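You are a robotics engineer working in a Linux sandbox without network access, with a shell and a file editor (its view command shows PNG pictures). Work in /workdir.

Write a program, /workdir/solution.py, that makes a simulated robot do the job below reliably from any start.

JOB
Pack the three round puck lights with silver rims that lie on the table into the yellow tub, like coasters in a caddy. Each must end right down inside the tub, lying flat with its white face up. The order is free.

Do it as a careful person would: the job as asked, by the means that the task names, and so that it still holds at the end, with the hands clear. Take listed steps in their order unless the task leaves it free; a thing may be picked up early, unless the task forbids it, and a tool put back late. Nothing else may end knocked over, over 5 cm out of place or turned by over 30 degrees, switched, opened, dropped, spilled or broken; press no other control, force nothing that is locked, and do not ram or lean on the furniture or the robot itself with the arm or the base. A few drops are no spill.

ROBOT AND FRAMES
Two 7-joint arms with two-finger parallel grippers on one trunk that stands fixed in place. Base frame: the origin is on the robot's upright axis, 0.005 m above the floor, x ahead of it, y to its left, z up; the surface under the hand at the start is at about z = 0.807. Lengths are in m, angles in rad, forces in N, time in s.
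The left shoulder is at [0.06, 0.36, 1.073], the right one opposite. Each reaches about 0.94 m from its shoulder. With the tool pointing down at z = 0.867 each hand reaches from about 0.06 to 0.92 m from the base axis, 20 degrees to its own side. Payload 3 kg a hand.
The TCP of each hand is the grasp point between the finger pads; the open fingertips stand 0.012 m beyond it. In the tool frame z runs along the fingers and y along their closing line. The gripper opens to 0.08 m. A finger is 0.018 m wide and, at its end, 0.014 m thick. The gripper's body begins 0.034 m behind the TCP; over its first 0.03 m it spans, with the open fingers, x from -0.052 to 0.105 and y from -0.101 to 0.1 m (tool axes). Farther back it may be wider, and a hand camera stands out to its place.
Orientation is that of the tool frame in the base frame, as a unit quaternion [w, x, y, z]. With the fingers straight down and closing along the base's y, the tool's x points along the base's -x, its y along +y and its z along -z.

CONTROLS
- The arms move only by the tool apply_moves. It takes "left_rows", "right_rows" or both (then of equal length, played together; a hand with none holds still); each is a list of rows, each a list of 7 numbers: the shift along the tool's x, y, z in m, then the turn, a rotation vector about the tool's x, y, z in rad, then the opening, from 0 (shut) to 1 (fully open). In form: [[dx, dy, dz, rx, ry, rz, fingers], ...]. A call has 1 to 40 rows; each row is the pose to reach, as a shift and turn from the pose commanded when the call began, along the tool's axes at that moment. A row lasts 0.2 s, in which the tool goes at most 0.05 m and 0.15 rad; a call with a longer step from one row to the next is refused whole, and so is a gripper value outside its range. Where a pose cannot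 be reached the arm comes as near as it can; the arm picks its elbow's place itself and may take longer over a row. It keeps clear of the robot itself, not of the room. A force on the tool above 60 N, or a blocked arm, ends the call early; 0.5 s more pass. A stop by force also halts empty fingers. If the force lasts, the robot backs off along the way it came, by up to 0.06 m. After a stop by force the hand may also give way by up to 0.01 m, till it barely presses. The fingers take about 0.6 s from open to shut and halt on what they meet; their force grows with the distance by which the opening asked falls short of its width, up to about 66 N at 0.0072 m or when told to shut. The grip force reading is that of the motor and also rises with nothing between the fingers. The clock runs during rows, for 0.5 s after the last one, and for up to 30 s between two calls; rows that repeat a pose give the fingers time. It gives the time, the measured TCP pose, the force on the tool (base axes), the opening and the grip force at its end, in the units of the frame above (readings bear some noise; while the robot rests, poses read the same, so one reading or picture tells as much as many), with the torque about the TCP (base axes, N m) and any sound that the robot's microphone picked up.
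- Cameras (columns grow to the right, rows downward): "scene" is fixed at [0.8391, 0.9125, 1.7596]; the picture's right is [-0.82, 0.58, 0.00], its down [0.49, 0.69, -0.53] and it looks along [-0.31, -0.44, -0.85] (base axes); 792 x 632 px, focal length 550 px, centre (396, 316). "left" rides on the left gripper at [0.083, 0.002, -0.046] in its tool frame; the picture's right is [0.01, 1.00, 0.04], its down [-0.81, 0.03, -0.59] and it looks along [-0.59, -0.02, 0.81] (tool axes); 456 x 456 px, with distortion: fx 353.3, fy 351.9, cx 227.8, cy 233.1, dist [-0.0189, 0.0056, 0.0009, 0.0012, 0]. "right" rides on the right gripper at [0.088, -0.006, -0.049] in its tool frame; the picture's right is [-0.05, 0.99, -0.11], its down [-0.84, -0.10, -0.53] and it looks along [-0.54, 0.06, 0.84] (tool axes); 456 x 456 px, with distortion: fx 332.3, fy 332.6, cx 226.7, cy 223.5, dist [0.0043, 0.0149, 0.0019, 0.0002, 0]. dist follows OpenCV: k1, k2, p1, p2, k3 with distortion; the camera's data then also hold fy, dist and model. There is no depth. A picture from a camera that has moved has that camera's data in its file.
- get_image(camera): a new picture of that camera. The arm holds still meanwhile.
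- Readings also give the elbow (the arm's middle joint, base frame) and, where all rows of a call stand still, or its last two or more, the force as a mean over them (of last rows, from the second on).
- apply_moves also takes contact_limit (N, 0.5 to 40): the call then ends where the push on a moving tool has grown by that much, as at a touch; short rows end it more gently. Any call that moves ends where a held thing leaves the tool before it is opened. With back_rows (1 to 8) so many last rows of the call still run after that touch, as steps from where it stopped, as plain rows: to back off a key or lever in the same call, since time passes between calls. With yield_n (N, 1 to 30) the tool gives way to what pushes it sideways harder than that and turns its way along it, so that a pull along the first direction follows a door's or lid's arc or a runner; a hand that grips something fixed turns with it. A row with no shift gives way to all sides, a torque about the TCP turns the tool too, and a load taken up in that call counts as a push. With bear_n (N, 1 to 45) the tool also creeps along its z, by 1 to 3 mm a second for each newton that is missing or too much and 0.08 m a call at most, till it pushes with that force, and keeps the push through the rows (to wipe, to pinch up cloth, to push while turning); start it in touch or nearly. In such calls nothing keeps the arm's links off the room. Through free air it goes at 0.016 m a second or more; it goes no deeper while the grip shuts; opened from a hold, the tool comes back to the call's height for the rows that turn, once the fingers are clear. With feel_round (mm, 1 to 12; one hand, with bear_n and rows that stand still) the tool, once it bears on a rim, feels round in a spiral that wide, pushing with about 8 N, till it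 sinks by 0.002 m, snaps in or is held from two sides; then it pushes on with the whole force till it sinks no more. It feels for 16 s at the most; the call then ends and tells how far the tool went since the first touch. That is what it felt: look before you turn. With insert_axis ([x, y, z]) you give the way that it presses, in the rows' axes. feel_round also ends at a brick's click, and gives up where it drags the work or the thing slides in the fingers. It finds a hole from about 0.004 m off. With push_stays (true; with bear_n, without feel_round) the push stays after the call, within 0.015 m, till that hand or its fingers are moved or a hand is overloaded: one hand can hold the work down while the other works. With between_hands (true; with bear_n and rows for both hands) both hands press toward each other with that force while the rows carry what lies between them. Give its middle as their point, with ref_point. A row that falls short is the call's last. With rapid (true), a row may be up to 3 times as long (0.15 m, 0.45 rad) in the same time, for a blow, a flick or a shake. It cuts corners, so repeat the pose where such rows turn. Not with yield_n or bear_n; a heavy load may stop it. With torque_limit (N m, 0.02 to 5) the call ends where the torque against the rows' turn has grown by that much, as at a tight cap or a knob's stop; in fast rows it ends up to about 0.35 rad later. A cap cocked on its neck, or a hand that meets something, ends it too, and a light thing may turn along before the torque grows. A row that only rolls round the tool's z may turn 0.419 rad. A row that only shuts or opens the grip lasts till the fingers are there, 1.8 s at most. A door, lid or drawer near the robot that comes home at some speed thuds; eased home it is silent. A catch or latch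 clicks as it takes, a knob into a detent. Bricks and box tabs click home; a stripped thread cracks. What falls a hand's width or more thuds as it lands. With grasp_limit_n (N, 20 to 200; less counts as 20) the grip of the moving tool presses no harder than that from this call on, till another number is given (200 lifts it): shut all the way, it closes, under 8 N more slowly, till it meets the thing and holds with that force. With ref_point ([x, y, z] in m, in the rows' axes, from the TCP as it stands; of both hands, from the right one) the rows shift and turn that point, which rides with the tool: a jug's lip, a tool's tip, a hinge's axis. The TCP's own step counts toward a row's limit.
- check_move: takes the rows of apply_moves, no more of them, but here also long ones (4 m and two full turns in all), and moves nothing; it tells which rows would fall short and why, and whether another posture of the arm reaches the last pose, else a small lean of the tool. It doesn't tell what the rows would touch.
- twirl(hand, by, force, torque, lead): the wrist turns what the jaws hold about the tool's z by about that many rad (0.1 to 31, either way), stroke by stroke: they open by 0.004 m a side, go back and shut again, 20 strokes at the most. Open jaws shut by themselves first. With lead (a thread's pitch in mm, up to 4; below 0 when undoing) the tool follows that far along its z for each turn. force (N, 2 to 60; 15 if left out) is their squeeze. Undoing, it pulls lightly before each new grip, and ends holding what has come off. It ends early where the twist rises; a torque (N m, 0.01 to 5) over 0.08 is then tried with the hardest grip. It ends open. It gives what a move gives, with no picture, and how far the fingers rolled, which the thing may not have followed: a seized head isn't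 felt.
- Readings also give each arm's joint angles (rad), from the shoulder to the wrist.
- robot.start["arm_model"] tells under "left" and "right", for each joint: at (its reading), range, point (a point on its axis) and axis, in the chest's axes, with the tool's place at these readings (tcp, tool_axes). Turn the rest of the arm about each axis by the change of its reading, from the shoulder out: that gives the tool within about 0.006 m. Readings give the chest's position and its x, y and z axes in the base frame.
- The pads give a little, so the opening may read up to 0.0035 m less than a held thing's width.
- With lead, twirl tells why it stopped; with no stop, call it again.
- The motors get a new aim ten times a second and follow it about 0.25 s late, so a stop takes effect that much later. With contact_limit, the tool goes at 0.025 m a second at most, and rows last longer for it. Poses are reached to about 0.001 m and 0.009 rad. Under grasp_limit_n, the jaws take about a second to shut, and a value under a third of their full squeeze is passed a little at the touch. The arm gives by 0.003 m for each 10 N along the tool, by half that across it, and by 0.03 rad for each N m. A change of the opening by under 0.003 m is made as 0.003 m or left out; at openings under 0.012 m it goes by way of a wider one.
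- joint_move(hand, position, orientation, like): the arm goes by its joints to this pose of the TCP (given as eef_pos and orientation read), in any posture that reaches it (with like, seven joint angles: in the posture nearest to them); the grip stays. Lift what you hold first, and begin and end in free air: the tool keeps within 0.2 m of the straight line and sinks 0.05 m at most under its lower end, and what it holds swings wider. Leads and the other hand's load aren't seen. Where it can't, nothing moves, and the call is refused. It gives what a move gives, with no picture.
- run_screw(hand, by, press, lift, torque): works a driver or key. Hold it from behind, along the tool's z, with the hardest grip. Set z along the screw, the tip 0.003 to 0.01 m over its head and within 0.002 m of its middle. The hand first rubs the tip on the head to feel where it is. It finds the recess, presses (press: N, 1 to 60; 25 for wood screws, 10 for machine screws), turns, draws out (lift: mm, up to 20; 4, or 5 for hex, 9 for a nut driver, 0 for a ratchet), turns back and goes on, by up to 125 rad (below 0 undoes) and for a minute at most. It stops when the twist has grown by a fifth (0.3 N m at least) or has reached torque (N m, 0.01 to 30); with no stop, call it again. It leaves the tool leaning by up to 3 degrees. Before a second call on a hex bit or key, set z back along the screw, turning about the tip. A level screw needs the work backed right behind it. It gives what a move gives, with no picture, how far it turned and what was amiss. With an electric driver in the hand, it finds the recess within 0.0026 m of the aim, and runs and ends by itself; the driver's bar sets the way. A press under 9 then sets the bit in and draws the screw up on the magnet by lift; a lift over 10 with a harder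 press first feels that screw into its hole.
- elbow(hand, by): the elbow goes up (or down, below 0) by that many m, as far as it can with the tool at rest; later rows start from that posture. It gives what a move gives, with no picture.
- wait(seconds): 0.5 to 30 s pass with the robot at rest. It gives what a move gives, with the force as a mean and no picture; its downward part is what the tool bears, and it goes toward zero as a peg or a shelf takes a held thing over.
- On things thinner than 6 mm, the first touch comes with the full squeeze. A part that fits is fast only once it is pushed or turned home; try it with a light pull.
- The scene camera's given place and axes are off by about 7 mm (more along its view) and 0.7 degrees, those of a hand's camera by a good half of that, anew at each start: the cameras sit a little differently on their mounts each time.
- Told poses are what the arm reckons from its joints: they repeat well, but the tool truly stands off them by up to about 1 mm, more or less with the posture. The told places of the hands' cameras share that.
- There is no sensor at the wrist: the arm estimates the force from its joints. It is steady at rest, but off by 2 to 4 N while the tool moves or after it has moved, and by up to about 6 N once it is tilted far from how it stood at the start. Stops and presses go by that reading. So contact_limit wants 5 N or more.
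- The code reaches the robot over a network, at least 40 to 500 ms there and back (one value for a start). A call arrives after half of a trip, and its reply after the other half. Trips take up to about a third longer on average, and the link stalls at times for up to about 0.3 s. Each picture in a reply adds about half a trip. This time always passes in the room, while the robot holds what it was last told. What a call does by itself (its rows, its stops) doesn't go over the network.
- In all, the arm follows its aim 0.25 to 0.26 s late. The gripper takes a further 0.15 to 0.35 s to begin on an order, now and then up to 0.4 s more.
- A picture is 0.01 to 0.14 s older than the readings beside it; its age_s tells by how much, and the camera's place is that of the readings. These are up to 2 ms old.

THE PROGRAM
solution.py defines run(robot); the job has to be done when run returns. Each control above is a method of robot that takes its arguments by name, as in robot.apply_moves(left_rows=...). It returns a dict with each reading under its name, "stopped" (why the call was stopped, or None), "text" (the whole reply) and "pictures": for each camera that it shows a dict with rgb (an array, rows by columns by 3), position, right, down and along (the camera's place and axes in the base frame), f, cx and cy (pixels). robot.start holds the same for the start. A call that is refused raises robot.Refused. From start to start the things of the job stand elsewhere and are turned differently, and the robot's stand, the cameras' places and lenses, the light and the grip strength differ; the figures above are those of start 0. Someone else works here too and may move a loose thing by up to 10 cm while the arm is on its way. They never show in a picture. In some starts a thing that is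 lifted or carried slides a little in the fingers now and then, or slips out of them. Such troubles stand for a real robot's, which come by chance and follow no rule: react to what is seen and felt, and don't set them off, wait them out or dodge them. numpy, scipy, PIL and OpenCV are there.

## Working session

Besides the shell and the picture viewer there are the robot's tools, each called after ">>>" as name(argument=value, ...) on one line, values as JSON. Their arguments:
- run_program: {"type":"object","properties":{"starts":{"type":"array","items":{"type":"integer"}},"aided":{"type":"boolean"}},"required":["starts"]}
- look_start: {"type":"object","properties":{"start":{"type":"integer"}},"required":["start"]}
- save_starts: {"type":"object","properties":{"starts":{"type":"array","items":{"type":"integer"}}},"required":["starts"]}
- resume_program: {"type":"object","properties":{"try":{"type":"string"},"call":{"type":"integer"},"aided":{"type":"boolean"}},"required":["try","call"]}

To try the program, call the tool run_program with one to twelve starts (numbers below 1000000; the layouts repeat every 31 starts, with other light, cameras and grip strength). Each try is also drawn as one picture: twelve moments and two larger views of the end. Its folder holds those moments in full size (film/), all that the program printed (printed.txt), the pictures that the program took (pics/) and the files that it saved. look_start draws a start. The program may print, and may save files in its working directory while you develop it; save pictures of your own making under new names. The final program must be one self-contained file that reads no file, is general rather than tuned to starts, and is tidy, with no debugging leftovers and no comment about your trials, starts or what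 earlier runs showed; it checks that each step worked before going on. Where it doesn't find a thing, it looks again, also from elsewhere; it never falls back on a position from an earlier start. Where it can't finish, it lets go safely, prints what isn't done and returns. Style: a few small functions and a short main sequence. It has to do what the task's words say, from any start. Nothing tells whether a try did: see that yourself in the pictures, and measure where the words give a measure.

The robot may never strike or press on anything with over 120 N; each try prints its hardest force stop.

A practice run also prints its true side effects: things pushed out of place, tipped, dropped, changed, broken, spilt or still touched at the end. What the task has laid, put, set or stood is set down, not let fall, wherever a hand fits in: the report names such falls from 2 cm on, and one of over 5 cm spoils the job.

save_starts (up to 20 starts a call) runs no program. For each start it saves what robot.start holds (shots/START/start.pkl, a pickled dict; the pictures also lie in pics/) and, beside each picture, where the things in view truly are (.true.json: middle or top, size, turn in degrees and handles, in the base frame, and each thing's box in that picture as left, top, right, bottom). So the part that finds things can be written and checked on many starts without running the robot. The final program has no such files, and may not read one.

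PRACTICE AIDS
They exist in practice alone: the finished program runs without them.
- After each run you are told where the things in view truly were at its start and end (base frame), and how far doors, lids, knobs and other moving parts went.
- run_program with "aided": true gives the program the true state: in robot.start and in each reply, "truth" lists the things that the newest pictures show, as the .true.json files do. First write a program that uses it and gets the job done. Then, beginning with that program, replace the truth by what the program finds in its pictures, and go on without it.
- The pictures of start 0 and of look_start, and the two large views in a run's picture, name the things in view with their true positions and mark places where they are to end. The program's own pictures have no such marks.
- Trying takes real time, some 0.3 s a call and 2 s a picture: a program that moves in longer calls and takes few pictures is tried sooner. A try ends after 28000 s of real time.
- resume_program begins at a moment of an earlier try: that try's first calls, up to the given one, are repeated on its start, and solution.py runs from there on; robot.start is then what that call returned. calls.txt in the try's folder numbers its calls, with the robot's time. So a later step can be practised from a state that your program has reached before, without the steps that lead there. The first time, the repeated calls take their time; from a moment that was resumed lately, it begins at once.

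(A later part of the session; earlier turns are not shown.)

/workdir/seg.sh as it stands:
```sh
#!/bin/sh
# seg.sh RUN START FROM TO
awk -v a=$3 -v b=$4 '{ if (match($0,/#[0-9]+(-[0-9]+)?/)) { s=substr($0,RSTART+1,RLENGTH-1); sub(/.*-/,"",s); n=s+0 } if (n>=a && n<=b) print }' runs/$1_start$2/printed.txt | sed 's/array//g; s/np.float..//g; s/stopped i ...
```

>>> run_program(starts=[0,1,2,3,4,6,7,8], aided=true)

```text
start 0: the program ran to its end; ended at 647 s after 452 calls; force stops 0; side effects: none; picture: runs/027_start0/film.png
truly, at the start (base frame, m): puck light middle [0.666, 0.175, 0.813], turned 43.0 degrees; spare pot top [0.392, 0.326, 0.811], turned 3.0 degrees; puck light middle [0.496, 0.743, 0.813], turned -57.0 degrees; puck light middle [0.613, 0.918, 0.813], turned -5.0 degrees; yellow tub middle [0.392, 0.326, 0.841], turned 3.0 degrees; foam packing block middle [0.585, 0.052, 0.825]; bar pull middle [0.717, 0.491, 1.039], turned -84.0 degrees; label printer power button middle [0.753, 0.063, 0.884], slid to -0.0 (shut 0.0, open 0.002); cabinet knob middle [0.607, 0.54, 0.819], turned -110.0 degrees; long pulls drawer middle [0.756, 0.495, 1.052], slid to 0.0253 (shut 0.0, open 0.132); bar pull middle [0.629, 0.334, 0.823], turned -85.0 degrees; corner blocks drawer middle [0.755, 0.494, 0.979], slid to 0.0258 (shut 0.0, open 0.132); cabinet knob middle [0.592, 0.633, 0.819], turned -31.0 degrees; bar pull middle [0.684, 0.339, 0.811], turned -86.0 degrees; switches drawer middle [0.773, 0.312, 0.979], slid to 0.0259 (shut 0.0, open 0.132); cabinet knob middle [0.668, 0.572, 0.819], turned -83.0 degrees
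truly, at the end (base frame, m): puck light middle [0.385, 0.32, 0.83], turned 135.0 degrees; spare pot top [0.391, 0.323, 0.811], turned 2.0 degrees; puck light middle [0.391, 0.321, 0.817], turned -108.0 degrees; puck light middle [0.392, 0.318, 0.843], turned 8.0 degrees; yellow tub middle [0.391, 0.323, 0.841], turned 2.0 degrees; bar pull middle [0.717, 0.491, 1.039], turned -84.0 degrees; cabinet knob middle [0.607, 0.54, 0.819], turned -110.0 degrees
truly, parts that move: label printer power button slides from 0 (shut) to 2 (open) mm: -0 at the start, -0 to -0 on the way, -0 at the end; long pulls drawer slides from 0 (shut) to 132 (open) mm: 25.3 at the start, 25.3 to 25.3 on the way, 25.3 at the end; corner blocks drawer slides from 0 (shut) to 132 (open) mm: 25.8 at the start, 25.8 to 25.8 on the way, 25.8 at the end; switches drawer slides from 0 (shut) to 132 (open) mm: 25.9 at the start, 25.9 to 25.9 on the way, 25.9 at the end; puck lights drawer slides from 0 (shut) to 132 (open) mm: 0 at the start, 0 to 0 on the way, 0 at the end; blue parts cabinet twelfth drawer slides from 0 (shut) to 132 (open) mm: 25.6 at the start, 25.6 to 25.6 on the way, 25.6 at the end; blue parts cabinet ninth drawer slides from 0 (shut) to 132 (open) mm: 0 at the start, 0 to 0 on the way, 0 at the end; twelfth concealed hinge arm turns from 0 (shut) to 95 (open) degrees: -0 at the start, -0 to -0 on the way, -0 at the end

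start 1: the program ran to its end; ended at 1660 s after 1286 calls; force stops 0; side effects: none; picture: runs/027_start1/film.png
truly, at the start (base frame, m): puck light middle [0.355, -0.186, 0.83], turned 18.0 degrees; spare pot top [0.6, 0.159, 0.828], turned 178.0 degrees; puck light middle [0.829, 0.058, 0.83], turned 137.0 degrees; puck light middle [0.871, 0.225, 0.83], turned 166.0 degrees; puck lights drawer middle [0.807, -0.288, 1.071], slid to 0.0 (shut 0.0, open 0.133); switches drawer middle [0.807, -0.288, 0.998], slid to 0.0 (shut 0.0, open 0.133); bar pull middle [0.561, -0.203, 0.828], turned -130.0 degrees; blue parts cabinet ninth drawer middle [0.786, -0.271, 0.924], slid to 0.0264 (shut 0.0, open 0.133); bar pull middle [0.49, -0.183, 0.828], turned -104.0 degrees; spare light switch middle [0.84, -0.314, 0.993], turned -129.0 degrees; foam packing block middle [0.468, -0.328, 0.843]; yellow tub middle [0.6, 0.159, 0.858], turned 178.0 degrees; long pulls drawer middle [0.922, -0.144, 1.071], slid to 0.0 (shut 0.0, open 0.133); blue parts cabinet twelfth drawer middle [0.807, -0.288, 0.851], slid to 0.0 (shut 0.0, open 0.133); cabinet knob middle [0.665, 0.044, 0.836], turned -72.0 degrees; corner blocks drawer middle [0.922, -0.144, 0.998], slid to 0.0 (shut 0.0, open 0.133)
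truly, at the end (base frame, m): puck light middle [0.598, 0.148, 0.847], turned 136.0 degrees; puck light middle [0.767, 0.278, 0.857], turned 164.0 degrees; foam packing block middle [0.468, -0.328, 0.843]; label printer power button middle [0.597, -0.437, 0.901], slid to -0.0 (shut 0.0, open 0.002)
truly, parts that move: puck lights drawer slides from 0 (shut) to 133 (open) mm: 0 at the start, 0 to 0 on the way, 0 at the end; switches drawer slides from 0 (shut) to 133 (open) mm: 0 at the start, 0 to 0 on the way, 0 at the end; blue parts cabinet ninth drawer slides from 0 (shut) to 133 (open) mm: 26.4 at the start, 26.4 to 26.4 on the way, 26.4 at the end; long pulls drawer slides from 0 (shut) to 133 (open) mm: 0 at the start, 0 to 0 on the way, 0 at the end; blue parts cabinet twelfth drawer slides from 0 (shut) to 133 (open) mm: 0 at the start, 0 to 0 on the way, 0 at the end; corner blocks drawer slides from 0 (shut) to 133 (open) mm: 0 at the start, 0 to 0 on the way, 0 at the end; short pulls drawer slides from 0 (shut) to 133 (open) mm: 25.3 at the start, 25.3 to 25.3 on the way, 25.3 at the end; driver bits drawer slides from 0 (shut) to 133 (open) mm: 0 at the start, 0 to 0 on the way, 0 at the end

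start 2: the program ran to its end; ended at 541 s after 339 calls; force stops 0; side effects: none; picture: runs/027_start2/film.png
truly, at the start (base frame, m): puck light middle [0.419, 0.11, 0.936], turned 126.0 degrees; spare pot top [0.378, 0.423, 0.933], turned 42.0 degrees; puck light middle [0.431, 0.592, 0.936], turned 78.0 degrees; puck light middle [0.463, 0.843, 0.936], turned -59.0 degrees; yellow tub middle [0.378, 0.423, 0.965], turned 42.0 degrees; foam packing block middle [0.605, -0.058, 0.95]; cabinet knob middle [0.535, 0.598, 0.942], turned -122.0 degrees; cabinet knob middle [0.576, 0.502, 0.942], turned -46.0 degrees; label printer power button middle [0.797, -0.065, 1.017], slid to -0.0 (shut 0.0, open 0.002); cabinet knob middle [0.635, 0.513, 0.942], turned -66.0 degrees; switches drawer middle [0.851, 0.215, 1.126], slid to 0.0283 (shut 0.0, open 0.151); cabinet knob middle [0.608, 0.745, 0.942], turned -127.0 degrees; cabinet knob middle [0.649, 0.683, 0.942], turned -105.0 degrees; bar pull middle [0.662, 0.251, 0.946], turned -99.0 degrees; bar pull middle [0.551, 0.286, 0.934], turned -72.0 degrees; label printer middle [0.89, -0.029, 0.997], turned -91.0 degrees
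truly, at the end (base frame, m): spare pot top [0.379, 0.426, 0.933], turned 38.0 degrees; puck light middle [0.381, 0.42, 0.966], turned 177.0 degrees; puck light middle [0.376, 0.43, 0.94], turned -88.0 degrees; yellow tub middle [0.379, 0.426, 0.965], turned 38.0 degrees; cabinet knob middle [0.535, 0.598, 0.942], turned -122.0 degrees; cabinet knob middle [0.576, 0.502, 0.942], turned -46.0 degrees; bar pull middle [0.551, 0.286, 0.934], turned -72.0 degrees; cabinet knob middle [0.635, 0.513, 0.942], turned -66.0 degrees
truly, parts that move: label printer power button slides from 0 (shut) to 2 (open) mm: -0 at the start, -0 to -0 on the way, -0 at the end; switches drawer slides from 0 (shut) to 151 (open) mm: 28.3 at the start, 28.3 to 28.3 on the way, 28.3 at the end; blue parts cabinet ninth drawer slides from 0 (shut) to 151 (open) mm: 0 at the start, 0 to 0 on the way, 0 at the end; long pulls drawer slides from 0 (shut) to 151 (open) mm: 28.4 at the start, 28.4 to 28.4 on the way, 28.4 at the end; driver bits drawer slides from 0 (shut) to 151 (open) mm: 0 at the start, 0 to 0 on the way, 0 at the end; sixteenth concealed hinge arm turns from 0 (shut) to 95 (open) degrees: -0 at the start, -0 to -0 on the way, -0 at the end; twelfth concealed hinge arm turns from 0 (shut) to 95 (open) degrees: -0 at the start, -0 to -0 on the way, -0 at the end; eighth concealed hinge arm turns from 0 (shut) to 95 (open) degrees: -0 at the start, -0 to -0 on the way, -0 at the end

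start 3: the program ran to its end; ended at 1551 s after 1077 calls; force stops 0; side effects: none; picture: runs/027_start3/film.png
truly, at the start (base frame, m): puck light middle [0.429, -0.056, 0.819], turned -165.0 degrees; puck light middle [0.744, -0.061, 0.819], turned 37.0 degrees; puck light middle [0.92, 0.231, 0.819], turned -49.0 degrees; switches drawer middle [0.754, -0.316, 0.986], slid to 0.0258 (shut 0.0, open 0.134); puck lights drawer middle [0.773, -0.333, 1.06], slid to 0.0 (shut 0.0, open 0.134); spare light switch middle [0.757, -0.318, 0.98], turned -132.0 degrees; bar pull middle [0.611, -0.206, 0.829], turned -158.0 degrees; bar pull middle [0.523, -0.154, 0.817], turned -152.0 degrees; spare light switch middle [0.786, -0.345, 0.98], turned -132.0 degrees; blue parts cabinet ninth drawer middle [0.773, -0.333, 0.913], slid to 0.0 (shut 0.0, open 0.134); cabinet knob middle [0.644, -0.029, 0.825], turned -126.0 degrees; long pulls drawer middle [0.897, -0.196, 1.06], slid to 0.0 (shut 0.0, open 0.134); foam packing block middle [0.431, -0.351, 0.831]; yellow tub middle [0.503, 0.06, 0.847], turned 168.0 degrees; corner blocks drawer middle [0.897, -0.196, 0.986], slid to 0.0 (shut 0.0, open 0.134); blue parts cabinet twelfth drawer middle [0.773, -0.333, 0.839], slid to 0.0 (shut 0.0, open 0.134)
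truly, at the end (base frame, m): puck light middle [0.509, 0.066, 0.835], turned 37.0 degrees; puck light middle [1.003, 0.212, 0.819], turned -49.0 degrees; foam packing block middle [0.431, -0.351, 0.831]; label printer power button middle [0.554, -0.469, 0.89], slid to -0.0 (shut 0.0, open 0.002); label printer middle [0.636, -0.5, 0.873], turned -132.0 degrees
truly, parts that move: switches drawer slides from 0 (shut) to 134 (open) mm: 25.8 at the start, 25.8 to 25.8 on the way, 25.8 at the end; puck lights drawer slides from 0 (shut) to 134 (open) mm: 0 at the start, 0 to 0 on the way, 0 at the end; blue parts cabinet ninth drawer slides from 0 (shut) to 134 (open) mm: 0 at the start, 0 to 0 on the way, 0 at the end; long pulls drawer slides from 0 (shut) to 134 (open) mm: 0 at the start, 0 to 0 on the way, 0 at the end; corner blocks drawer slides from 0 (shut) to 134 (open) mm: 0 at the start, 0 to 0 on the way, 0 at the end; blue parts cabinet twelfth drawer slides from 0 (shut) to 134 (open) mm: 0 at the start, 0 to 0 on the way, 0 at the end; twelfth concealed hinge arm turns from 0 (shut) to 95 (open) degrees: -0 at the start, -0 to -0 on the way, -0 at the end; sixteenth concealed hinge arm turns from 0 (shut) to 95 (open) degrees: -0 at the start, -0 to -0 on the way, -0 at the end

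start 4: the program ran to its end; ended at 1223 s after 878 calls; force stops 0; side effects: none; picture: runs/027_start4/film.png
truly, at the start (base frame, m): puck light middle [0.581, -0.868, 0.829], turned 146.0 degrees; spare pot top [0.464, -0.607, 0.826], turned -152.0 degrees; puck light middle [0.446, -0.475, 0.829], turned 95.0 degrees; puck light middle [0.664, -0.185, 0.829], turned -68.0 degrees; concealed hinge middle [0.51, -0.066, 0.829], turned -97.0 degrees; sixteenth concealed hinge arm middle [0.504, -0.118, 0.831], turned to -0.0 degrees (shut 0.0, open 95.0); fifteenth concealed hinge arm middle [0.515, -0.01, 0.831], turned to -0.0 degrees (shut 0.0, open 95.0); concealed hinge middle [0.512, 0.041, 0.829], turned -86.0 degrees; concealed hinge middle [0.581, -0.067, 0.829], turned -92.0 degrees; twelfth concealed hinge arm middle [0.579, -0.119, 0.831], turned to -0.0 degrees (shut 0.0, open 95.0); yellow tub middle [0.464, -0.607, 0.858], turned -152.0 degrees; eleventh concealed hinge arm middle [0.585, -0.011, 0.831], turned to -0.0 degrees (shut 0.0, open 95.0); fourteenth concealed hinge arm middle [0.509, 0.098, 0.831], turned to -0.0 degrees (shut 0.0, open 95.0); concealed hinge middle [0.582, 0.041, 0.829], turned -86.0 degrees; cabinet knob middle [0.521, -0.53, 0.834], turned -136.0 degrees; tenth concealed hinge arm middle [0.578, 0.097, 0.831], turned to -0.0 degrees (shut 0.0, open 95.0)
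truly, at the end (base frame, m): puck light middle [0.582, -0.87, 0.858], turned 126.0 degrees; puck light middle [0.462, -0.609, 0.846], turned 45.0 degrees; puck light middle [0.457, -0.617, 0.833], turned -76.0 degrees; yellow tub middle [0.46, -0.612, 0.858], turned -158.0 degrees; cabinet knob middle [0.521, -0.53, 0.834], turned -136.0 degrees; cabinet knob middle [0.529, -0.434, 0.834], turned -125.0 degrees; cabinet knob middle [0.572, -0.413, 0.834], turned -106.0 degrees; cabinet knob middle [0.626, -0.464, 0.834], turned -117.0 degrees; thirteenth concealed hinge arm middle [0.511, 0.206, 0.831], turned to -0.0 degrees (shut 0.0, open 95.0); concealed hinge middle [0.585, 0.256, 0.829], turned -90.0 degrees; cabinet knob middle [0.631, -0.317, 0.834], turned -140.0 degrees
truly, parts that move: sixteenth concealed hinge arm turns from 0 (shut) to 95 (open) degrees: -0 at the start, -0 to -0 on the way, -0 at the end; fifteenth concealed hinge arm turns from 0 (shut) to 95 (open) degrees: -0 at the start, -0 to -0 on the way, -0 at the end; twelfth concealed hinge arm turns from 0 (shut) to 95 (open) degrees: -0 at the start, -0 to -0 on the way, -0 at the end; eleventh concealed hinge arm turns from 0 (shut) to 95 (open) degrees: -0 at the start, -0 to -0 on the way, -0 at the end; fourteenth concealed hinge arm turns from 0 (shut) to 95 (open) degrees: -0 at the start, -0 to -0 on the way, -0 at the end; tenth concealed hinge arm turns from 0 (shut) to 95 (open) degrees: -0 at the start, -0 to -0 on the way, -0 at the end; thirteenth concealed hinge arm turns from 0 (shut) to 95 (open) degrees: -0 at the start, -0 to -0 on the way, -0 at the end; long pulls drawer slides from 0 (shut) to 135 (open) mm: 0 at the start, 0 to 0 on the way, 0 at the end

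start 6: the program ran to its end; ended at 1271 s after 939 calls; force stops 0; side effects: none; picture: runs/027_start6/film.png
truly, at the start (base frame, m): puck light middle [0.466, 0.259, 0.828], turned -9.0 degrees; spare pot top [0.518, 0.505, 0.825], turned 155.0 degrees; puck light middle [0.381, 0.638, 0.828], turned 51.0 degrees; puck light middle [0.478, 0.719, 0.828], turned -134.0 degrees; yellow tub middle [0.518, 0.505, 0.855], turned 155.0 degrees; foam packing block middle [0.619, 0.061, 0.84]; cabinet knob middle [0.642, 0.544, 0.834], turned -88.0 degrees; bar pull middle [0.796, 0.508, 1.055], turned -83.0 degrees; long pulls drawer middle [0.792, 0.507, 1.068], slid to 0.025 (shut 0.0, open 0.133); cabinet knob middle [0.646, 0.658, 0.834], turned -39.0 degrees; cabinet knob middle [0.7, 0.572, 0.834], turned -119.0 degrees; label printer power button middle [0.788, 0.073, 0.899], slid to -0.0 (shut 0.0, open 0.002); corner blocks drawer middle [0.817, 0.509, 0.995], slid to 0.0 (shut 0.0, open 0.133); cabinet knob middle [0.658, 0.718, 0.834], turned -72.0 degrees; bar pull middle [0.839, 0.513, 1.055], turned -83.0 degrees; spare light switch middle [0.775, 0.321, 0.989], turned -85.0 degrees
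truly, at the end (base frame, m): puck light middle [0.518, 0.507, 0.844], turned 66.0 degrees; puck light middle [0.427, 0.769, 0.855], turned -131.0 degrees; yellow tub middle [0.517, 0.508, 0.855], turned 154.0 degrees; cabinet knob middle [0.642, 0.544, 0.834], turned -88.0 degrees
truly, parts that move: long pulls drawer slides from 0 (shut) to 133 (open) mm: 25 at the start, 25 to 25 on the way, 25 at the end; label printer power button slides from 0 (shut) to 2 (open) mm: -0 at the start, -0 to -0 on the way, -0 at the end; corner blocks drawer slides from 0 (shut) to 133 (open) mm: 0 at the start, 0 to 0 on the way, 0 at the end; switches drawer slides from 0 (shut) to 133 (open) mm: 25.1 at the start, 25.1 to 25.1 on the way, 25.1 at the end; puck lights drawer slides from 0 (shut) to 133 (open) mm: 0 at the start, 0 to 0 on the way, 0 at the end; short pulls drawer slides from 0 (shut) to 133 (open) mm: 0 at the start, 0 to 0 on the way, 0 at the end; driver bits drawer slides from 0 (shut) to 133 (open) mm: 0 at the start, 0 to 0 on the way, 0 at the end; hinge plates drawer slides from 0 (shut) to 133 (open) mm: 0 at the start, 0 to 0 on the way, 0 at the end

start 7: the program ran to its end; ended at 1456 s after 953 calls; force stops 0; side effects: none; picture: runs/027_start7/film.png
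truly, at the start (base frame, m): puck light middle [0.352, -0.178, 0.831], turned 89.0 degrees; spare pot top [0.465, -0.069, 0.829], turned 72.0 degrees; puck light middle [0.762, 0.242, 0.831], turned -7.0 degrees; puck light middle [0.85, 0.057, 0.831], turned -102.0 degrees; puck lights drawer middle [0.764, -0.43, 1.076], slid to 0.0 (shut 0.0, open 0.135); spare light switch middle [0.741, -0.404, 0.995], turned -136.0 degrees; switches drawer middle [0.764, -0.43, 1.001], slid to -0.0 (shut 0.0, open 0.135); spare light switch middle [0.768, -0.432, 0.995], turned -136.0 degrees; long pulls drawer middle [0.899, -0.3, 1.076], slid to 0.0 (shut 0.0, open 0.135); bar pull middle [0.902, -0.302, 1.062], turned -135.0 degrees; blue parts cabinet ninth drawer middle [0.764, -0.43, 0.927], slid to 0.0 (shut 0.0, open 0.135); corner block middle [0.873, -0.33, 0.993], turned -134.0 degrees; corner blocks drawer middle [0.899, -0.3, 1.001], slid to 0.0 (shut 0.0, open 0.135); bar pull middle [0.62, -0.253, 0.83], turned -179.0 degrees; bar pull middle [0.611, -0.191, 0.83], turned -180.0 degrees; corner block middle [0.93, -0.276, 0.993], turned -138.0 degrees
truly, at the end (base frame, m): puck light middle [0.378, -0.238, 0.857], turned 108.0 degrees; puck light middle [0.762, 0.187, 0.857], turned -24.0 degrees; puck light middle [0.465, -0.074, 0.835], turned -136.0 degrees; foam packing block middle [0.418, -0.426, 0.844]; label printer power button middle [0.535, -0.553, 0.904], slid to -0.0 (shut 0.0, open 0.002); label printer middle [0.615, -0.589, 0.887], turned -136.0 degrees
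truly, parts that move: puck lights drawer slides from 0 (shut) to 135 (open) mm: 0 at the start, 0 to 0 on the way, 0 at the end; switches drawer slides from 0 (shut) to 135 (open) mm: -0 at the start, -0 to -0 on the way, -0 at the end; long pulls drawer slides from 0 (shut) to 135 (open) mm: 0 at the start, 0 to 0 on the way, 0 at the end; blue parts cabinet ninth drawer slides from 0 (shut) to 135 (open) mm: 0 at the start, 0 to 0 on the way, 0 at the end; corner blocks drawer slides from 0 (shut) to 135 (open) mm: 0 at the start, 0 to 0 on the way, 0 at the end; twelfth concealed hinge arm turns from 0 (shut) to 95 (open) degrees: -0 at the start, -0 to -0 on the way, -0 at the end; eighth concealed hinge arm turns from 0 (shut) to 95 (open) degrees: -0 at the start, -0 to -0 on the way, -0 at the end; sixteenth concealed hinge arm turns from 0 (shut) to 95 (open) degrees: -0 at the start, -0 to -0 on the way, -0 at the end

start 8: the program ran to its end; ended at 694 s after 440 calls; force stops 0; side effects: none; picture: runs/027_start8/film.png
truly, at the start (base frame, m): puck light middle [0.586, -0.018, 0.86], turned -76.0 degrees; spare pot top [0.446, 0.41, 0.858], turned -84.0 degrees; puck light middle [0.341, 0.305, 0.86], turned -60.0 degrees; puck light middle [0.65, 0.659, 0.86], turned -167.0 degrees; bar pull middle [0.497, 0.161, 0.858], turned -92.0 degrees; bar pull middle [0.629, 0.106, 0.87], turned -146.0 degrees; yellow tub middle [0.446, 0.41, 0.889], turned -84.0 degrees; puck lights drawer middle [0.806, 0.092, 1.111], slid to 0.0 (shut 0.0, open 0.139); switches drawer middle [0.806, 0.092, 1.035], slid to 0.0 (shut 0.0, open 0.139); foam packing block middle [0.544, -0.148, 0.873]; cabinet knob middle [0.546, 0.468, 0.867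], turned -42.0 degrees; blue parts cabinet ninth drawer middle [0.806, 0.092, 0.958], slid to 0.0 (shut 0.0, open 0.139); corner blocks drawer middle [0.79, 0.285, 1.035], slid to 0.0259 (shut 0.0, open 0.139); long pulls drawer middle [0.816, 0.284, 1.111], slid to 0.0 (shut 0.0, open 0.139); cabinet knob middle [0.589, 0.461, 0.867], turned -92.0 degrees; cabinet knob middle [0.608, 0.366, 0.867], turned -139.0 degrees
truly, at the end (base frame, m): puck light middle [0.445, 0.404, 0.89], turned -26.0 degrees; spare pot top [0.445, 0.409, 0.858], turned -84.0 degrees; puck light middle [0.447, 0.402, 0.877], turned -179.0 degrees; yellow tub middle [0.445, 0.409, 0.889], turned -84.0 degrees; cabinet knob middle [0.546, 0.468, 0.867], turned -42.0 degrees; cabinet knob middle [0.589, 0.461, 0.867], turned -92.0 degrees; cabinet knob middle [0.612, 0.516, 0.867], turned -139.0 degrees; sixteenth concealed hinge arm middle [0.403, 0.796, 0.862], turned to -0.0 degrees (shut 0.0, open 95.0)
truly, parts that move: puck lights drawer slides from 0 (shut) to 139 (open) mm: 0 at the start, 0 to 0 on the way, 0 at the end; switches drawer slides from 0 (shut) to 139 (open) mm: 0 at the start, 0 to 0 on the way, 0 at the end; blue parts cabinet ninth drawer slides from 0 (shut) to 139 (open) mm: 0 at the start, 0 to 0 on the way, 0 at the end; corner blocks drawer slides from 0 (shut) to 139 (open) mm: 25.9 at the start, 25.9 to 25.9 on the way, 25.9 at the end; long pulls drawer slides from 0 (shut) to 139 (open) mm: 0 at the start, 0 to 0 on the way, 0 at the end; sixteenth concealed hinge arm turns from 0 (shut) to 95 (open) degrees: -0 at the start, -0 to -0 on the way, -0 at the end; short pulls drawer slides from 0 (shut) to 139 (open) mm: 25 at the start, 25 to 25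 on the way, 25 at the end; hinge plates drawer slides from 0 (shut) to 139 (open) mm: 25.3 at the start, 25.3 to 25.3 on the way, 25.3 at the end
```

```bash
cd /workdir && python3 story.py 027 | sed 's/<no further puck is found within reach>/NF/; s/<the held thing left the tool; the commanded pose>/SLIP/g' | awk '{k=$0; sub(/^ #[0-9]+ n=[0-9.]+/,"",k); if (k==p && k==" NF ") next; p=k; print}'
```

```text
== 027_start0 
 #32 n=0.0 ll st=1.9 pick(0.49,0.74,y141,l26) face(1.00 rolled 5 err[-2,2]) LAID tub[-1,-2] 
 #107 n=1.1 ll st=inf free(134,0.3) !pick#146 <no puck is seen near [0.61 0.92 0.82]> 
 #159 n=1.1 rr st=inf free(39,0.3) pick(0.67,0.18,y21,l18) passed rr st=2.5 pick(0.42,0.16,y-44,l26) face(1.00 rolled 3 err[1,1]) LAID tub[-1,-3] !count_packed#295 <the right hand finds no clear pose> 
 #327 n=2.1 ll st=inf free(144,0.3) pick(0.61,0.92,y-15,l24) passed ll st=0.1 pick(0.46,0.54,y-75,l26) face(1.00 rolled 2 err[0,0]) LAID tub[-1,-3] 
 #449 n=3.1 cpu 30
== 027_start1 
 #30 n=0.0 ll st=inf free(32,0.7) pick(0.87,0.22,y-9,l18) passed ll st=1.4 pick(0.76,0.28,y73,l26) !find_face#142 <no puck stands on edge> 
 #156 n=0.0 ll st=inf free(72,0.5) pick(0.36,-0.19,y-61,l0) !pass_on#194 SLIP 
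 #204 n=0.0 ll st=inf free(64,1.4) !pick#245 <no puck is seen near [0.83 0.06 0.84]> 
 #255 n=0.0 ll st=inf free(75,0.5) pick(0.36,-0.18,y-61,l0) passed ll st=1.5 pick(0.44,-0.06,y72,l26) face(1.00 rolled 1 err[1,1]) LAID tub[0,-3] 
 #385 n=1.1 ll st=inf free(10,2.3) pick(0.86,0.00,y-34,l30) passed ll st=1.3 pick(0.68,-0.04,y-122,l26) face(1.00 rolled 0 err[0,-2]) LAID tub[0,-4] 
 #527 n=2.1 NF 
 #1243 n=2.1 NF Not done: 2 of 3 puck lights are seen to lie flat in the tub. cpu 58
== 027_start2 
 #30 n=0.0 ll st=2.5 pick(0.46,0.84,y-39,l26) face(1.00 rolled 1 err[0,-2]) LAID tub[-1,10] 
 #106 n=1.0 ll st=2.2 !pick#134 <no puck is seen near [0.43 0.59 0.94]> 
 #149 n=1.1 ll st=inf free(37,0.8) pick(0.45,0.52,y-77,l24) !pass_on#189 SLIP 
 #199 n=1.0 ll st=0.1 pick(0.42,0.11,y64,l26) face(1.00 rolled 3 err[-1,-1]) LAID tub[0,5] 
 #269 n=2.0 ll st=1.7 pick(0.46,0.62,y123,l26) face(1.00 rolled 7 err[-1,0]) LAID tub[1,3] 
 #338 n=3.0 cpu 17
== 027_start3 
 #30 n=0.0 ll st=inf free(34,0.5) !pick#61 <no puck is seen near [0.92 0.23 0.82]> 
 #71 n=0.0 ll st=5.6 free(18,0.3) pick(0.43,-0.06,y-78,l0) !pass_on#112 SLIP 
 #122 n=0.0 rr st=inf free(3,13.3) pick(0.74,-0.06,y-35,l0) passed rr st=inf free(0,inf) !pass_on#207 <there is no free place to stand a puck up> 
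 #217 n=0.0 ll st=1.2 pick(0.40,-0.12,y-154,l26) face(1.00 rolled 1 err[0,0]) LAID tub[1,1] 
 #292 n=1.1 ll st=inf !choose_hold#322 <a puck lies where the hand cannot get at it> 
 #331 n=1.1 ll st=inf free(68,0.3) pick(0.70,0.04,y43,l0) passed ll st=1.7 pick(0.66,0.18,y63,l26) face(1.00 rolled 3 err[1,0]) LAID tub[1,1] 
 #455 n=2.0 ll st=inf !choose_hold#491 <a puck lies where the hand cannot get at it> 
 #500 n=2.1 ll st=inf !choose_hold#536 <a puck lies where the hand cannot get at it> 
 #545 n=2.1 ll st=inf !choose_hold#581 <a puck lies where the hand cannot get at it> 
 #590 n=2.1 ll st=inf !choose_hold#626 <a puck lies where the hand cannot get at it> 
 #635 n=2.1 ll st=inf !choose_hold#671 <a puck lies where the hand cannot get at it> 
 #680 n=2.0 ll st=inf !choose_hold#716 <a puck lies where the hand cannot get at it> 
 #725 n=2.0 ll st=inf !choose_hold#761 <a puck lies where the hand cannot get at it> 
 #770 n=2.1 ll st=inf !choose_hold#806 <a puck lies where the hand cannot get at it> 
 #815 n=2.1 ll st=inf !choose_hold#851 <a puck lies where the hand cannot get at it> 
 #860 n=2.1 ll st=inf !choose_hold#896 <a puck lies where the hand cannot get at it> 
 #905 n=2.1 ll st=inf !choose_hold#941 <a puck lies where the hand cannot get at it> 
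 #950 n=2.1 ll st=inf !choose_hold#986 <a puck lies where the hand cannot get at it> 
 #995 n=2.1 ll st=inf !choose_hold#1031 <a puck lies where the hand cannot get at it> 
 #1040 n=2.1 ll st=inf !choose_hold#1076 <a puck lies where the hand cannot get at it> Not done: 2 of 3 puck lights are seen to lie flat in the tub. cpu 112
== 027_start4 
 #30 n=0.0 rr st=0.5 pick(0.58,-0.87,y-144,l26) !find_face#108 <no puck stands on edge> 
 #117 n=0.0 rr st=2.6 pick(0.66,-0.19,y-103,l26) face(1.00 rolled 5 err[0,-1]) LAID tub[-7,-10] 
 #191 n=1.1 rr st=inf free(45,0.8) pick(0.45,-0.47,y-26,l10) passed rr st=1.3 pick(0.66,-0.58,y109,l26) !stand_up#267 <the arm was blocked (forearm on something outsid> !count_packed#294 <the right hand finds no clear pose> 
 #323 n=1.1 rr st=2.8 pick(0.66,-0.58,y109,l26) face(1.00 rolled 1 err[-1,-2]) LAID tub[-4,-5] 
 #395 n=2.0 NF 
 #853 n=2.1 NF Not done: 2 of 3 puck lights are seen to lie flat in the tub. cpu 42
== 027_start6 
 #30 n=0.0 ll st=0.1 !pick#58 <no puck is seen near [0.48 0.72 0.83]> 
 #78 n=0.0 ll st=0.9 pick(0.42,0.77,y-41,l26) !find_face#133 <no puck stands on edge> 
 #142 n=0.0 ll st=inf free(22,3.0) pick(0.38,0.64,y41,l0) passed ll st=1.3 !pick#212 <no puck is seen near [0.4  0.7  0.83]> 
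 #222 n=0.0 ll st=0.1 pick(0.47,0.26,y-114,l26) face(1.00 rolled 0 err[-1,-1]) LAID tub[-1,4] 
 #293 n=1.1 ll st=2.8 !pick#326 <no puck is seen near [0.4  0.7  0.83]> 
 #336 n=1.1 ll st=4.2 free(16,3.7) pick(0.40,0.70,y45,l0) passed ll st=1.3 pick(0.38,0.60,y116,l26) face(1.00 rolled 14 err[-1,2]) LAID tub[-1,3] 
 #457 n=2.1 NF 
 #914 n=2.1 NF Not done: 2 of 3 puck lights are seen to lie flat in the tub. cpu 46
== 027_start7 
 #31 n=0.0 ll st=0.3 !pick#59 <no puck is seen near [0.76 0.24 0.84]> 
 #69 n=0.0 ll st=inf free(51,0.3) pick(0.85,0.06,y-20,l30) passed ll st=0.1 !pick#148 <the left hand finds no clear pose> 
 #163 n=0.0 ll st=inf free(28,0.3) pick(0.35,-0.18,y-71,l0) passed ll st=0.1 pick(0.38,-0.24,y-162,l26) !stand_up#240 <the left hand fell short> !count_packed#252 <the left hand fell short> !count_packed#279 <the left hand fell short> 
 #311 n=0.0 ll st=1.6 pick(0.76,0.19,y-113,l26) !find_face#389 <no puck stands on edge> 
 #398 n=0.0 ll st=1.6 pick(0.64,0.00,y68,l26) face(1.00 rolled 2 err[-1,0]) LAID tub[-3,-4] 
 #472 n=1.2 NF 
 #919 n=1.2 NF Not done: 1 of 3 puck lights are seen to lie flat in the tub. cpu 41
== 027_start8 
 #30 n=0.0 free(24,12.2) pick(0.34,0.31,y47,l0) passed ll st=inf free(67,0.5) pick(0.38,0.18,y-29,l0) passed ll st=0.4 pick(0.36,0.04,y-126,l26) face(1.00 rolled 5 err[1,0]) LAID tub[-1,-1] 
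 #173 n=1.0 ll st=7.3 free(69,0.3) pick(0.65,0.66,y6,l0) passed ll st=0.2 !pick#241 <no puck is seen near [0.58 0.62 0.87]> 
 #256 n=1.1 ll st=2.2 pick(0.51,0.67,y-55,l26) face(1.00 rolled 1 err[1,0]) LAID tub[-1,-1] 
 #328 n=2.1 ll st=inf free(25,2.1) pick(0.58,-0.02,y-5,l0) passed ll st=2.5 pick(0.50,-0.00,y-159,l26) face(1.00 rolled 3 err[-1,-1]) LAID tub[-1,-1] 
 #439 n=3.1 cpu 20
```

```bash
cd /workdir && for a in "1 115 142" "4 75 108" "6 108 133" "7 355 389"; do echo "--- $a"; W=230 ./seg.sh 027 $a | grep -v "^ #[0-9]* t="; done
```

```text
--- 1 115 142
 ! spot_face #136-136 no standing puck is seen | P[0.355,-0.186,0.83] P[0.829,0.058,0.83] P[0.767,0.278,0.857]/90 T[0.6,0.159,0.858]
 ! spot_face #139-139 no standing puck is seen | P[0.355,-0.186,0.83] P[0.829,0.058,0.83] P[0.767,0.278,0.857]/90 T[0.6,0.159,0.858]
 ! spot_face #142-142 no standing puck is seen | P[0.355,-0.186,0.83] P[0.829,0.058,0.83] P[0.767,0.278,0.857]/90 T[0.6,0.159,0.858]
 ! find_face #108-142 no puck stands on edge | P[0.355,-0.186,0.83] P[0.829,0.058,0.83] P[0.767,0.278,0.857]/90 T[0.6,0.159,0.858]
Setback: no puck stands on edge
 check: left hand would fall short: row 14, 15, 16, 17, 18 (row 14: ... 5, 16, 17, 18 (row 14: joint 2, 7 at its end (1 is at the shoulder); short by 0.003 m and 2.356 rad; another posture of the arm reaches the last pose)
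 check: left hand would fall short: row 14, 15, 16, 17, 18 (row 14: ... 5, 16, 17, 18 (row 14: joint 2, 7 at its end (1 is at the shoulder); short by 0.004 m and 2.304 rad; another posture of the arm reaches the last pose)
 check: left hand would fall short: row 14, 15, 16, 17, 18 (row 14: ... 5, 16, 17, 18 (row 14: joint 2, 7 at its end (1 is at the shoulder); short by 0.004 m and 2.321 rad; another posture of the arm reaches the last pose)
 check: left hand would fall short: row 13, 14, 15, 16, 17, 18 (row ... 5, 16, 17, 18 (row 13: joint 2, 7 at its end (1 is at the shoulder); short by 0.005 m and 2.356 rad; another posture of the arm reaches the last pose)
--- 4 75 108
 ! spot_face #96-96 no standing puck is seen | P[0.582,-0.87,0.858]/90 P[0.446,-0.475,0.829] P[0.664,-0.185,0.829] T[0.464,-0.607,0.858]
 check: right hand would fall short: row 14, 15, 16, 17, 18 (row 14: ... , 15, 16, 17, 18 (row 14: joint 7 at its end (1 is at the shoulder); short by 0.004 m and 2.077 rad; another posture of the arm reaches the last pose)
 check: right hand would fall short: row 14, 15, 16, 17, 18 (row 14: ... , 15, 16, 17, 18 (row 14: joint 7 at its end (1 is at the shoulder); short by 0.004 m and 2.234 rad; another posture of the arm reaches the last pose)
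 check: right hand would fall short: row 14, 15, 16, 17, 18 (row 14: ... , 15, 16, 17, 18 (row 14: joint 7 at its end (1 is at the shoulder); short by 0.005 m and 2.234 rad; another posture of the arm reaches the last pose)
 check: right hand would fall short: row 14, 15, 16, 17, 18 (row 14: ... , 15, 16, 17, 18 (row 14: joint 7 at its end (1 is at the shoulder); short by 0.003 m and 2.025 rad; another posture of the arm reaches the last pose)
 check: right hand would fall short: row 14, 15, 16, 17, 18 (row 14: ... , 15, 16, 17, 18 (row 14: joint 7 at its end (1 is at the shoulder); short by 0.005 m and 2.321 rad; another posture of the arm reaches the last pose)
 ! spot_face #105-105 no standing puck is seen | P[0.582,-0.87,0.858]/90 P[0.446,-0.475,0.829] P[0.664,-0.185,0.829] T[0.464,-0.607,0.858]
 ! spot_face #108-108 no standing puck is seen | P[0.582,-0.87,0.858]/90 P[0.446,-0.475,0.829] P[0.664,-0.185,0.829] T[0.464,-0.607,0.858]
 ! find_face #68-108 no puck stands on edge | P[0.582,-0.87,0.858]/90 P[0.446,-0.475,0.829] P[0.664,-0.185,0.829] T[0.464,-0.607,0.858]
Setback: no puck stands on edge
--- 6 108 133
 > pick #101-110 (([ 0.4244, 0.7665, 0.8395, -0.7265, 0.4544, 0.0023]), 'table 0.8214') | P[0.466,0.259,0.828] P[0.381,0.638,0.828] P[0.424,0.766,0.828] T[0.518,0.505,0.855]
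 > stand_up #101-116 ((([0.4244, 0.7665, 0.8549]), radius=(0.03348764017665596), score=1.0), (-0.7264821398981116)), 'table 0.8214') | P[0.466,0.259,0.828] P[0.381,0.638,0.828] P[0.427,0.769,0.855]/90 T[0.518,0.505,0.855]
 check: left hand would fall short: row 15, 16, 17, 18 (row 15: join ... 5, 16, 17, 18 (row 15: joint 3, 7 at its end (1 is at the shoulder); short by 0.013 m and 0.017 rad; another posture of the arm reaches the last pose)
 check: left hand would fall short: row 15, 16, 17, 18 (row 15: join ... 5, 16, 17, 18 (row 15: joint 3, 7 at its end (1 is at the shoulder); short by 0.016 m and 0.035 rad; another posture of the arm reaches the last pose)
 check: left hand would fall short: row 14, 15, 16, 17, 18 (row 14: ... 15, 16, 17, 18 (row 14: joint 3, 7 at its end (1 is at the shoulder); short by 0.004 m and 2.81 rad; another posture of the arm reaches the last pose)
 check: left hand would fall short: row 14, 15, 16, 17, 18 (row 14: ... 15, 16, 17, 18 (row 14: joint 3, 7 at its end (1 is at the shoulder); short by 0.005 m and 2.74 rad; another posture of the arm reaches the last pose)
 ! spot_face #127-127 no standing puck is seen | P[0.466,0.259,0.828] P[0.381,0.638,0.828] P[0.427,0.769,0.855]/90 T[0.518,0.505,0.855]
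 ! spot_face #130-130 no standing puck is seen | P[0.466,0.259,0.828] P[0.381,0.638,0.828] P[0.427,0.769,0.855]/90 T[0.518,0.505,0.855]
 ! spot_face #133-133 no standing puck is seen | P[0.466,0.259,0.828] P[0.381,0.638,0.828] P[0.427,0.769,0.855]/90 T[0.518,0.505,0.855]
 ! find_face #116-133 no puck stands on edge | P[0.466,0.259,0.828] P[0.381,0.638,0.828] P[0.427,0.769,0.855]/90 T[0.518,0.505,0.855]
Setback: no puck stands on edge
--- 7 355 389
 ! spot_face #375-375 no standing puck is seen | P[0.378,-0.238,0.857]/90 P[0.762,0.187,0.857]/90 P[0.641,0.0,0.831]
 check: left hand would fall short: row 13, 14, 15, 16, 17, 18 (row ... , 15, 16, 17, 18 (row 13: joint 7 at its end (1 is at the shoulder); short by 0.001 m and 0.611 rad; another posture of the arm reaches the last pose)
 check: left hand would fall short: row 14, 15, 16, 17, 18 (row 14: ... ld fall short: row 14, 15, 16, 17, 18 (row 14: the arm is stretched; short by 0.004 m and 1.745 rad; another posture of the arm reaches the last pose)
 check: left hand would fall short: row 13, 14, 15, 16, 17, 18 (row ... all short: row 13, 14, 15, 16, 17, 18 (row 13: the arm is stretched; short by 0.004 m and 1.955 rad; another posture of the arm reaches the last pose)
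 check: left hand would fall short: row 14, 15, 16, 17, 18 (row 14: ... ld fall short: row 14, 15, 16, 17, 18 (row 14: the arm is stretched; short by 0.006 m and 1.955 rad; another posture of the arm reaches the last pose)
 check: left hand would fall short: row 14, 15, 16, 17, 18 (row 14: ... ld fall short: row 14, 15, 16, 17, 18 (row 14: the arm is stretched; short by 0.005 m and 2.199 rad; another posture of the arm reaches the last pose)
 check: left hand would fall short: row 13, 14, 15, 16, 17, 18 (row ... , 15, 16, 17, 18 (row 13: joint 7 at its end (1 is at the shoulder); short by 0.002 m and 0.593 rad; another posture of the arm reaches the last pose)
 check: left hand would fall short: row 14, 15, 16, 17, 18 (row 14: ... , 15, 16, 17, 18 (row 14: joint 7 at its end (1 is at the shoulder); short by 0.001 m and 0.541 rad; another posture of the arm reaches the last pose)
 ! spot_face #386-386 no standing puck is seen | P[0.378,-0.238,0.857]/90 P[0.762,0.187,0.857]/90 P[0.641,0.0,0.831] T[0.465,-0.069,0.857]
 ! spot_face #389-389 no standing puck is seen | P[0.378,-0.238,0.857]/90 P[0.762,0.187,0.857]/90 P[0.641,0.0,0.831] T[0.465,-0.069,0.857]
 ! find_face #354-389 no puck stands on edge | P[0.378,-0.238,0.857]/90 P[0.762,0.187,0.857]/90 P[0.641,0.0,0.831] T[0.465,-0.069,0.857]
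Setback: no puck stands on edge
```

```bash
cd /workdir && for a in "1 100 134" "4 62 96" "6 110 127" "7 347 375"; do echo "--- $a"; W=200 ./seg.sh 027 $a 's/ F \[[^]]*\]//' | sed 's/ | P.*//; s/check: .*\.\.\. .*(row/chk(/; s/(1 is at the shoulder)//; s/another posture.*//' | awk '/chk/{c++; if(c>2) next} !/chk/{c=0} {print}'; done
```

```text
--- 1 100 134
 #100 t=111.4 l [0.7605, 0.2792, 0.8404] op 0.0799 q [0.956, 1.108, -0.97, 1.567, 0.515, 0.843, 1.279] row 14 force on the tool changed by as much as was asked; the commanded pose now l
 #101 t=112.2 l [0.7606, 0.2795, 0.8428] op 0.0799 q [0.958, 1.103, -0.97, 1.573, 0.513, 0.84, 1.271] 
 #102 t=114.1 l [0.7605, 0.2797, 0.8435] op 0.0663 q [0.956, 1.098, -0.969, 1.576, 0.515, 0.836, 1.267] 
 > pick #93-102 (([ 0.7605, 0.2797, 0.8435, 1.2797, 0.4498, -0.0004]), 'table 0.8252')
 #103 t=117.6 l [0.7641, 0.2913, 0.8706] op 0.0663 q [-0.012, 1.147, -0.278, 0.965, 1.18, 1.782, 0.855] 
 #104 t=120.1 l [0.7642, 0.2909, 0.8583] op 0.0663 q [-0.017, 1.169, -0.269, 0.953, 1.18, 1.77, 0.845] row 10 force on the tool changed by as much as was asked; the commanded pose now l
 #105 t=121.3 l [0.7632, 0.2906, 0.8583] op 0.0799 q [-0.016, 1.164, -0.269, 0.963, 1.178, 1.766, 0.841] 
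 #106 t=124.5 l [0.7635, 0.2906, 0.8779] op 0.0799 q [-0.014, 1.124, -0.269, 0.988, 1.173, 1.777, 0.853] 
 #107 t=127.4 l [0.7631, 0.2911, 0.8948] op 0.0799 q [-0.014, 1.091, -0.269, 1.005, 1.168, 1.785, 0.866] 
 #108 t=128.5 l [0.764, 0.2911, 0.9447] op 0.0799 q [-0.017, 1.011, -0.264, 1.026, 1.157, 1.817, 0.915] 
 > stand_up #93-108 ((([0.7605, 0.2797, 0.859 ]), radius=(0.03374993449108073), score=1.0), (1.2797035096479927)), 'table 0.8252')
 chk( 4: the arm is stretched; short by 0.006 m and 0.314 rad; 
 chk( 4: the arm is stretched; short by 0.005 m and 0.297 rad; 
--- 4 62 96
 #62 t=85.8 r [0.5802, -0.8687, 0.8397] op 0.069 q [-0.642, 0.925, -0.052, 1.26, -0.442, 1.126, 2.066] 
 > pick #53-62 (([ 0.5802, -0.8687, 0.8397, -2.5176, 0.4537, -0.0001]), 'table 0.8214')
 #63 t=89.5 r [0.5703, -0.8757, 0.8691] op 0.069 q [-1.504, 1.08, 0.71, 1.388, 0.581, 1.052, 1.096] 
 #64 t=92.1 r [0.5709, -0.8749, 0.8564] op 0.069 q [-1.494, 1.101, 0.7, 1.375, 0.579, 1.047, 1.086] row 9 force on the tool changed by as much as was asked; the commanded pose now l
 #65 t=93.5 r [0.5709, -0.8749, 0.8564] op 0.08 q [-1.494, 1.101, 0.7, 1.375, 0.579, 1.047, 1.084] 
 #66 t=97.0 r [0.5705, -0.8758, 0.8757] op 0.08 q [-1.503, 1.065, 0.705, 1.391, 0.588, 1.058, 1.1] 
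 #67 t=100.3 r [0.5713, -0.8745, 0.8946] op 0.08 q [-1.51, 1.028, 0.714, 1.408, 0.599, 1.066, 1.115] 
 #68 t=101.7 r [0.5712, -0.8745, 0.9439] op 0.08 q [-1.527, 0.941, 0.728, 1.433, 0.623, 1.1, 1.162] 
 > stand_up #53-68 ((([ 0.5802, -0.8687, 0.8563]), radius=(0.03490502487926972), score=1.0), (-2.5175596255424004)), 'table 0.8214')
 chk( 5: the arm is stretched; short by 0.004 m and 0.209 rad; 
 chk( 5: the arm is stretched; short by 0.006 m and 0.209 rad; 
 #95 t=113.4 r [0.6474, -0.7991, 0.9756] op 0.08 q [-0.66, 0.744, 0.152, 1.222, -0.466, 1.302, 1.96] 
 ! spot_face #96-96 no standing puck is seen
 chk( 14: joint 7 at its end ; short by 0.004 m and 2.077 rad; 
 chk( 14: joint 7 at its end ; short by 0.004 m and 2.234 rad; 
--- 6 110 127
 #110 t=119.0 l [0.4244, 0.7665, 0.8395] op 0.0661 q [1.454, -0.55, -2.393, 2.204, 0.154, 0.593, -1.859] 
 > pick #101-110 (([ 0.4244, 0.7665, 0.8395, -0.7265, 0.4544, 0.0023]), 'table 0.8214')
 #111 t=122.5 l [0.4337, 0.7587, 0.8674] op 0.0661 q [2.03, -0.705, -2.466, 1.946, -1.342, 1.674, -0.482] 
 #112 t=125.0 l [0.4332, 0.7585, 0.8545] op 0.0661 q [2.033, -0.735, -2.471, 1.936, -1.349, 1.672, -0.461] row 8 force on the tool changed by as much as was asked; the commanded pose now li
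 #113 t=126.5 l [0.4331, 0.7585, 0.8545] op 0.0801 q [2.033, -0.733, -2.471, 1.936, -1.349, 1.672, -0.461] 
 #114 t=129.8 l [0.4334, 0.7584, 0.8734] op 0.0801 q [2.016, -0.695, -2.449, 1.948, -1.333, 1.681, -0.483] 
 #115 t=132.8 l [0.4324, 0.7585, 0.8919] op 0.0801 q [1.997, -0.656, -2.426, 1.962, -1.319, 1.688, -0.506] 
 #116 t=134.0 l [0.4322, 0.7587, 0.9414] op 0.0801 q [1.97, -0.546, -2.395, 1.981, -1.265, 1.691, -0.579] 
 > stand_up #101-116 ((([0.4244, 0.7665, 0.8549]), radius=(0.03348764017665596), score=1.0), (-0.7264821398981116)), 'table 0.8214')
 chk( 15: joint 3, 7 at its end ; short by 0.013 m and 0.017 rad; 
 chk( 15: joint 3, 7 at its end ; short by 0.016 m and 0.035 rad; 
 #120 t=138.2 l [0.4322, 0.732, 0.9573] op 0.0801 q [1.599, -0.358, -2.351, 1.983, -0.169, 1.25, 0.36] 
 #121 t=141.7 l [0.4743, 0.717, 0.9677] op 0.0801 q [2.213, -0.173, -2.843, 2.129, -0.4, 0.963, 2.073] 
 chk( 14: joint 3, 7 at its end ; short by 0.004 m and 2.81 rad; 
 chk( 14: joint 3, 7 at its end ; short by 0.005 m and 2.74 rad; 
 #125 t=145.5 l [0.405, 0.7715, 0.9694] op 0.0801 q [1.497, -0.012, -2.374, 2.463, -0.037, 0.353, 0.038] 
 #126 t=149.3 l [0.3422, 0.8216, 0.9723] op 0.0801 q [1.293, -0.171, -2.386, 2.19, 0.293, 0.876, -1.845] 
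 ! spot_face #127-127 no standing puck is seen
--- 7 347 375
 #347 t=456.4 l [0.7602, 0.1885, 0.8437] op 0.08 q [-0.087, 0.918, 0.325, 1.321, 0.208, 1.065, -1.963] 
 #348 t=458.5 l [0.7601, 0.1885, 0.8436] op 0.0601 q [-0.087, 0.918, 0.325, 1.321, 0.208, 1.065, -1.963] 
 > pick #339-348 (([ 0.7601, 0.1885, 0.8436, -1.9823, 0.4554, 0.0033]), 'table 0.8256')
 #349 t=462.3 l [0.7553, 0.1767, 0.8691] op 0.0601 q [0.763, 0.951, -0.387, 1.4, -0.89, 1.168, -0.962] 
 #350 t=465.0 l [0.7556, 0.1768, 0.8563] op 0.0601 q [0.756, 0.976, -0.382, 1.386, -0.888, 1.161, -0.951] row 10 force on the tool changed by as much as was asked; the commanded pose now l
 #351 t=466.4 l [0.7556, 0.1768, 0.8563] op 0.08 q [0.756, 0.976, -0.382, 1.386, -0.888, 1.161, -0.951] 
 #352 t=469.6 l [0.7551, 0.1776, 0.874] op 0.08 q [0.761, 0.939, -0.386, 1.407, -0.894, 1.168, -0.965] 
 #353 t=472.8 l [0.7556, 0.1769, 0.8907] op 0.08 q [0.764, 0.909, -0.387, 1.415, -0.895, 1.18, -0.983] 
 #354 t=474.0 l [0.7554, 0.1776, 0.9401] op 0.08 q [0.775, 0.82, -0.394, 1.443, -0.902, 1.213, -1.037] 
 > stand_up #339-354 ((([0.7601, 0.1885, 0.8572]), radius=(0.03160777141036865), score=1.0), (-1.9822928206143269)), 'table 0.8256')
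 chk( 5: the arm is stretched; short by 0.003 m and 0.157 rad; 
 chk( 5: the arm is stretched; short by 0.005 m and 0.175 rad; 
 #372 t=481.7 l [0.7318, 0.1564, 0.9532] op 0.08 q [0.522, 1.215, -0.295, 0.473, -0.218, 1.953, -0.853] 
 #374 t=485.6 l [0.7828, 0.284, 0.9769] op 0.08 q [-0.028, 0.703, 0.075, 1.286, 0.305, 1.237, -1.897] 
 ! spot_face #375-375 no standing puck is seen
 chk( 13: joint 7 at its end ; short by 0.001 m and 0.611 rad; 
 chk( 14: the arm is stretched; short by 0.004 m and 1.745 rad; 
```

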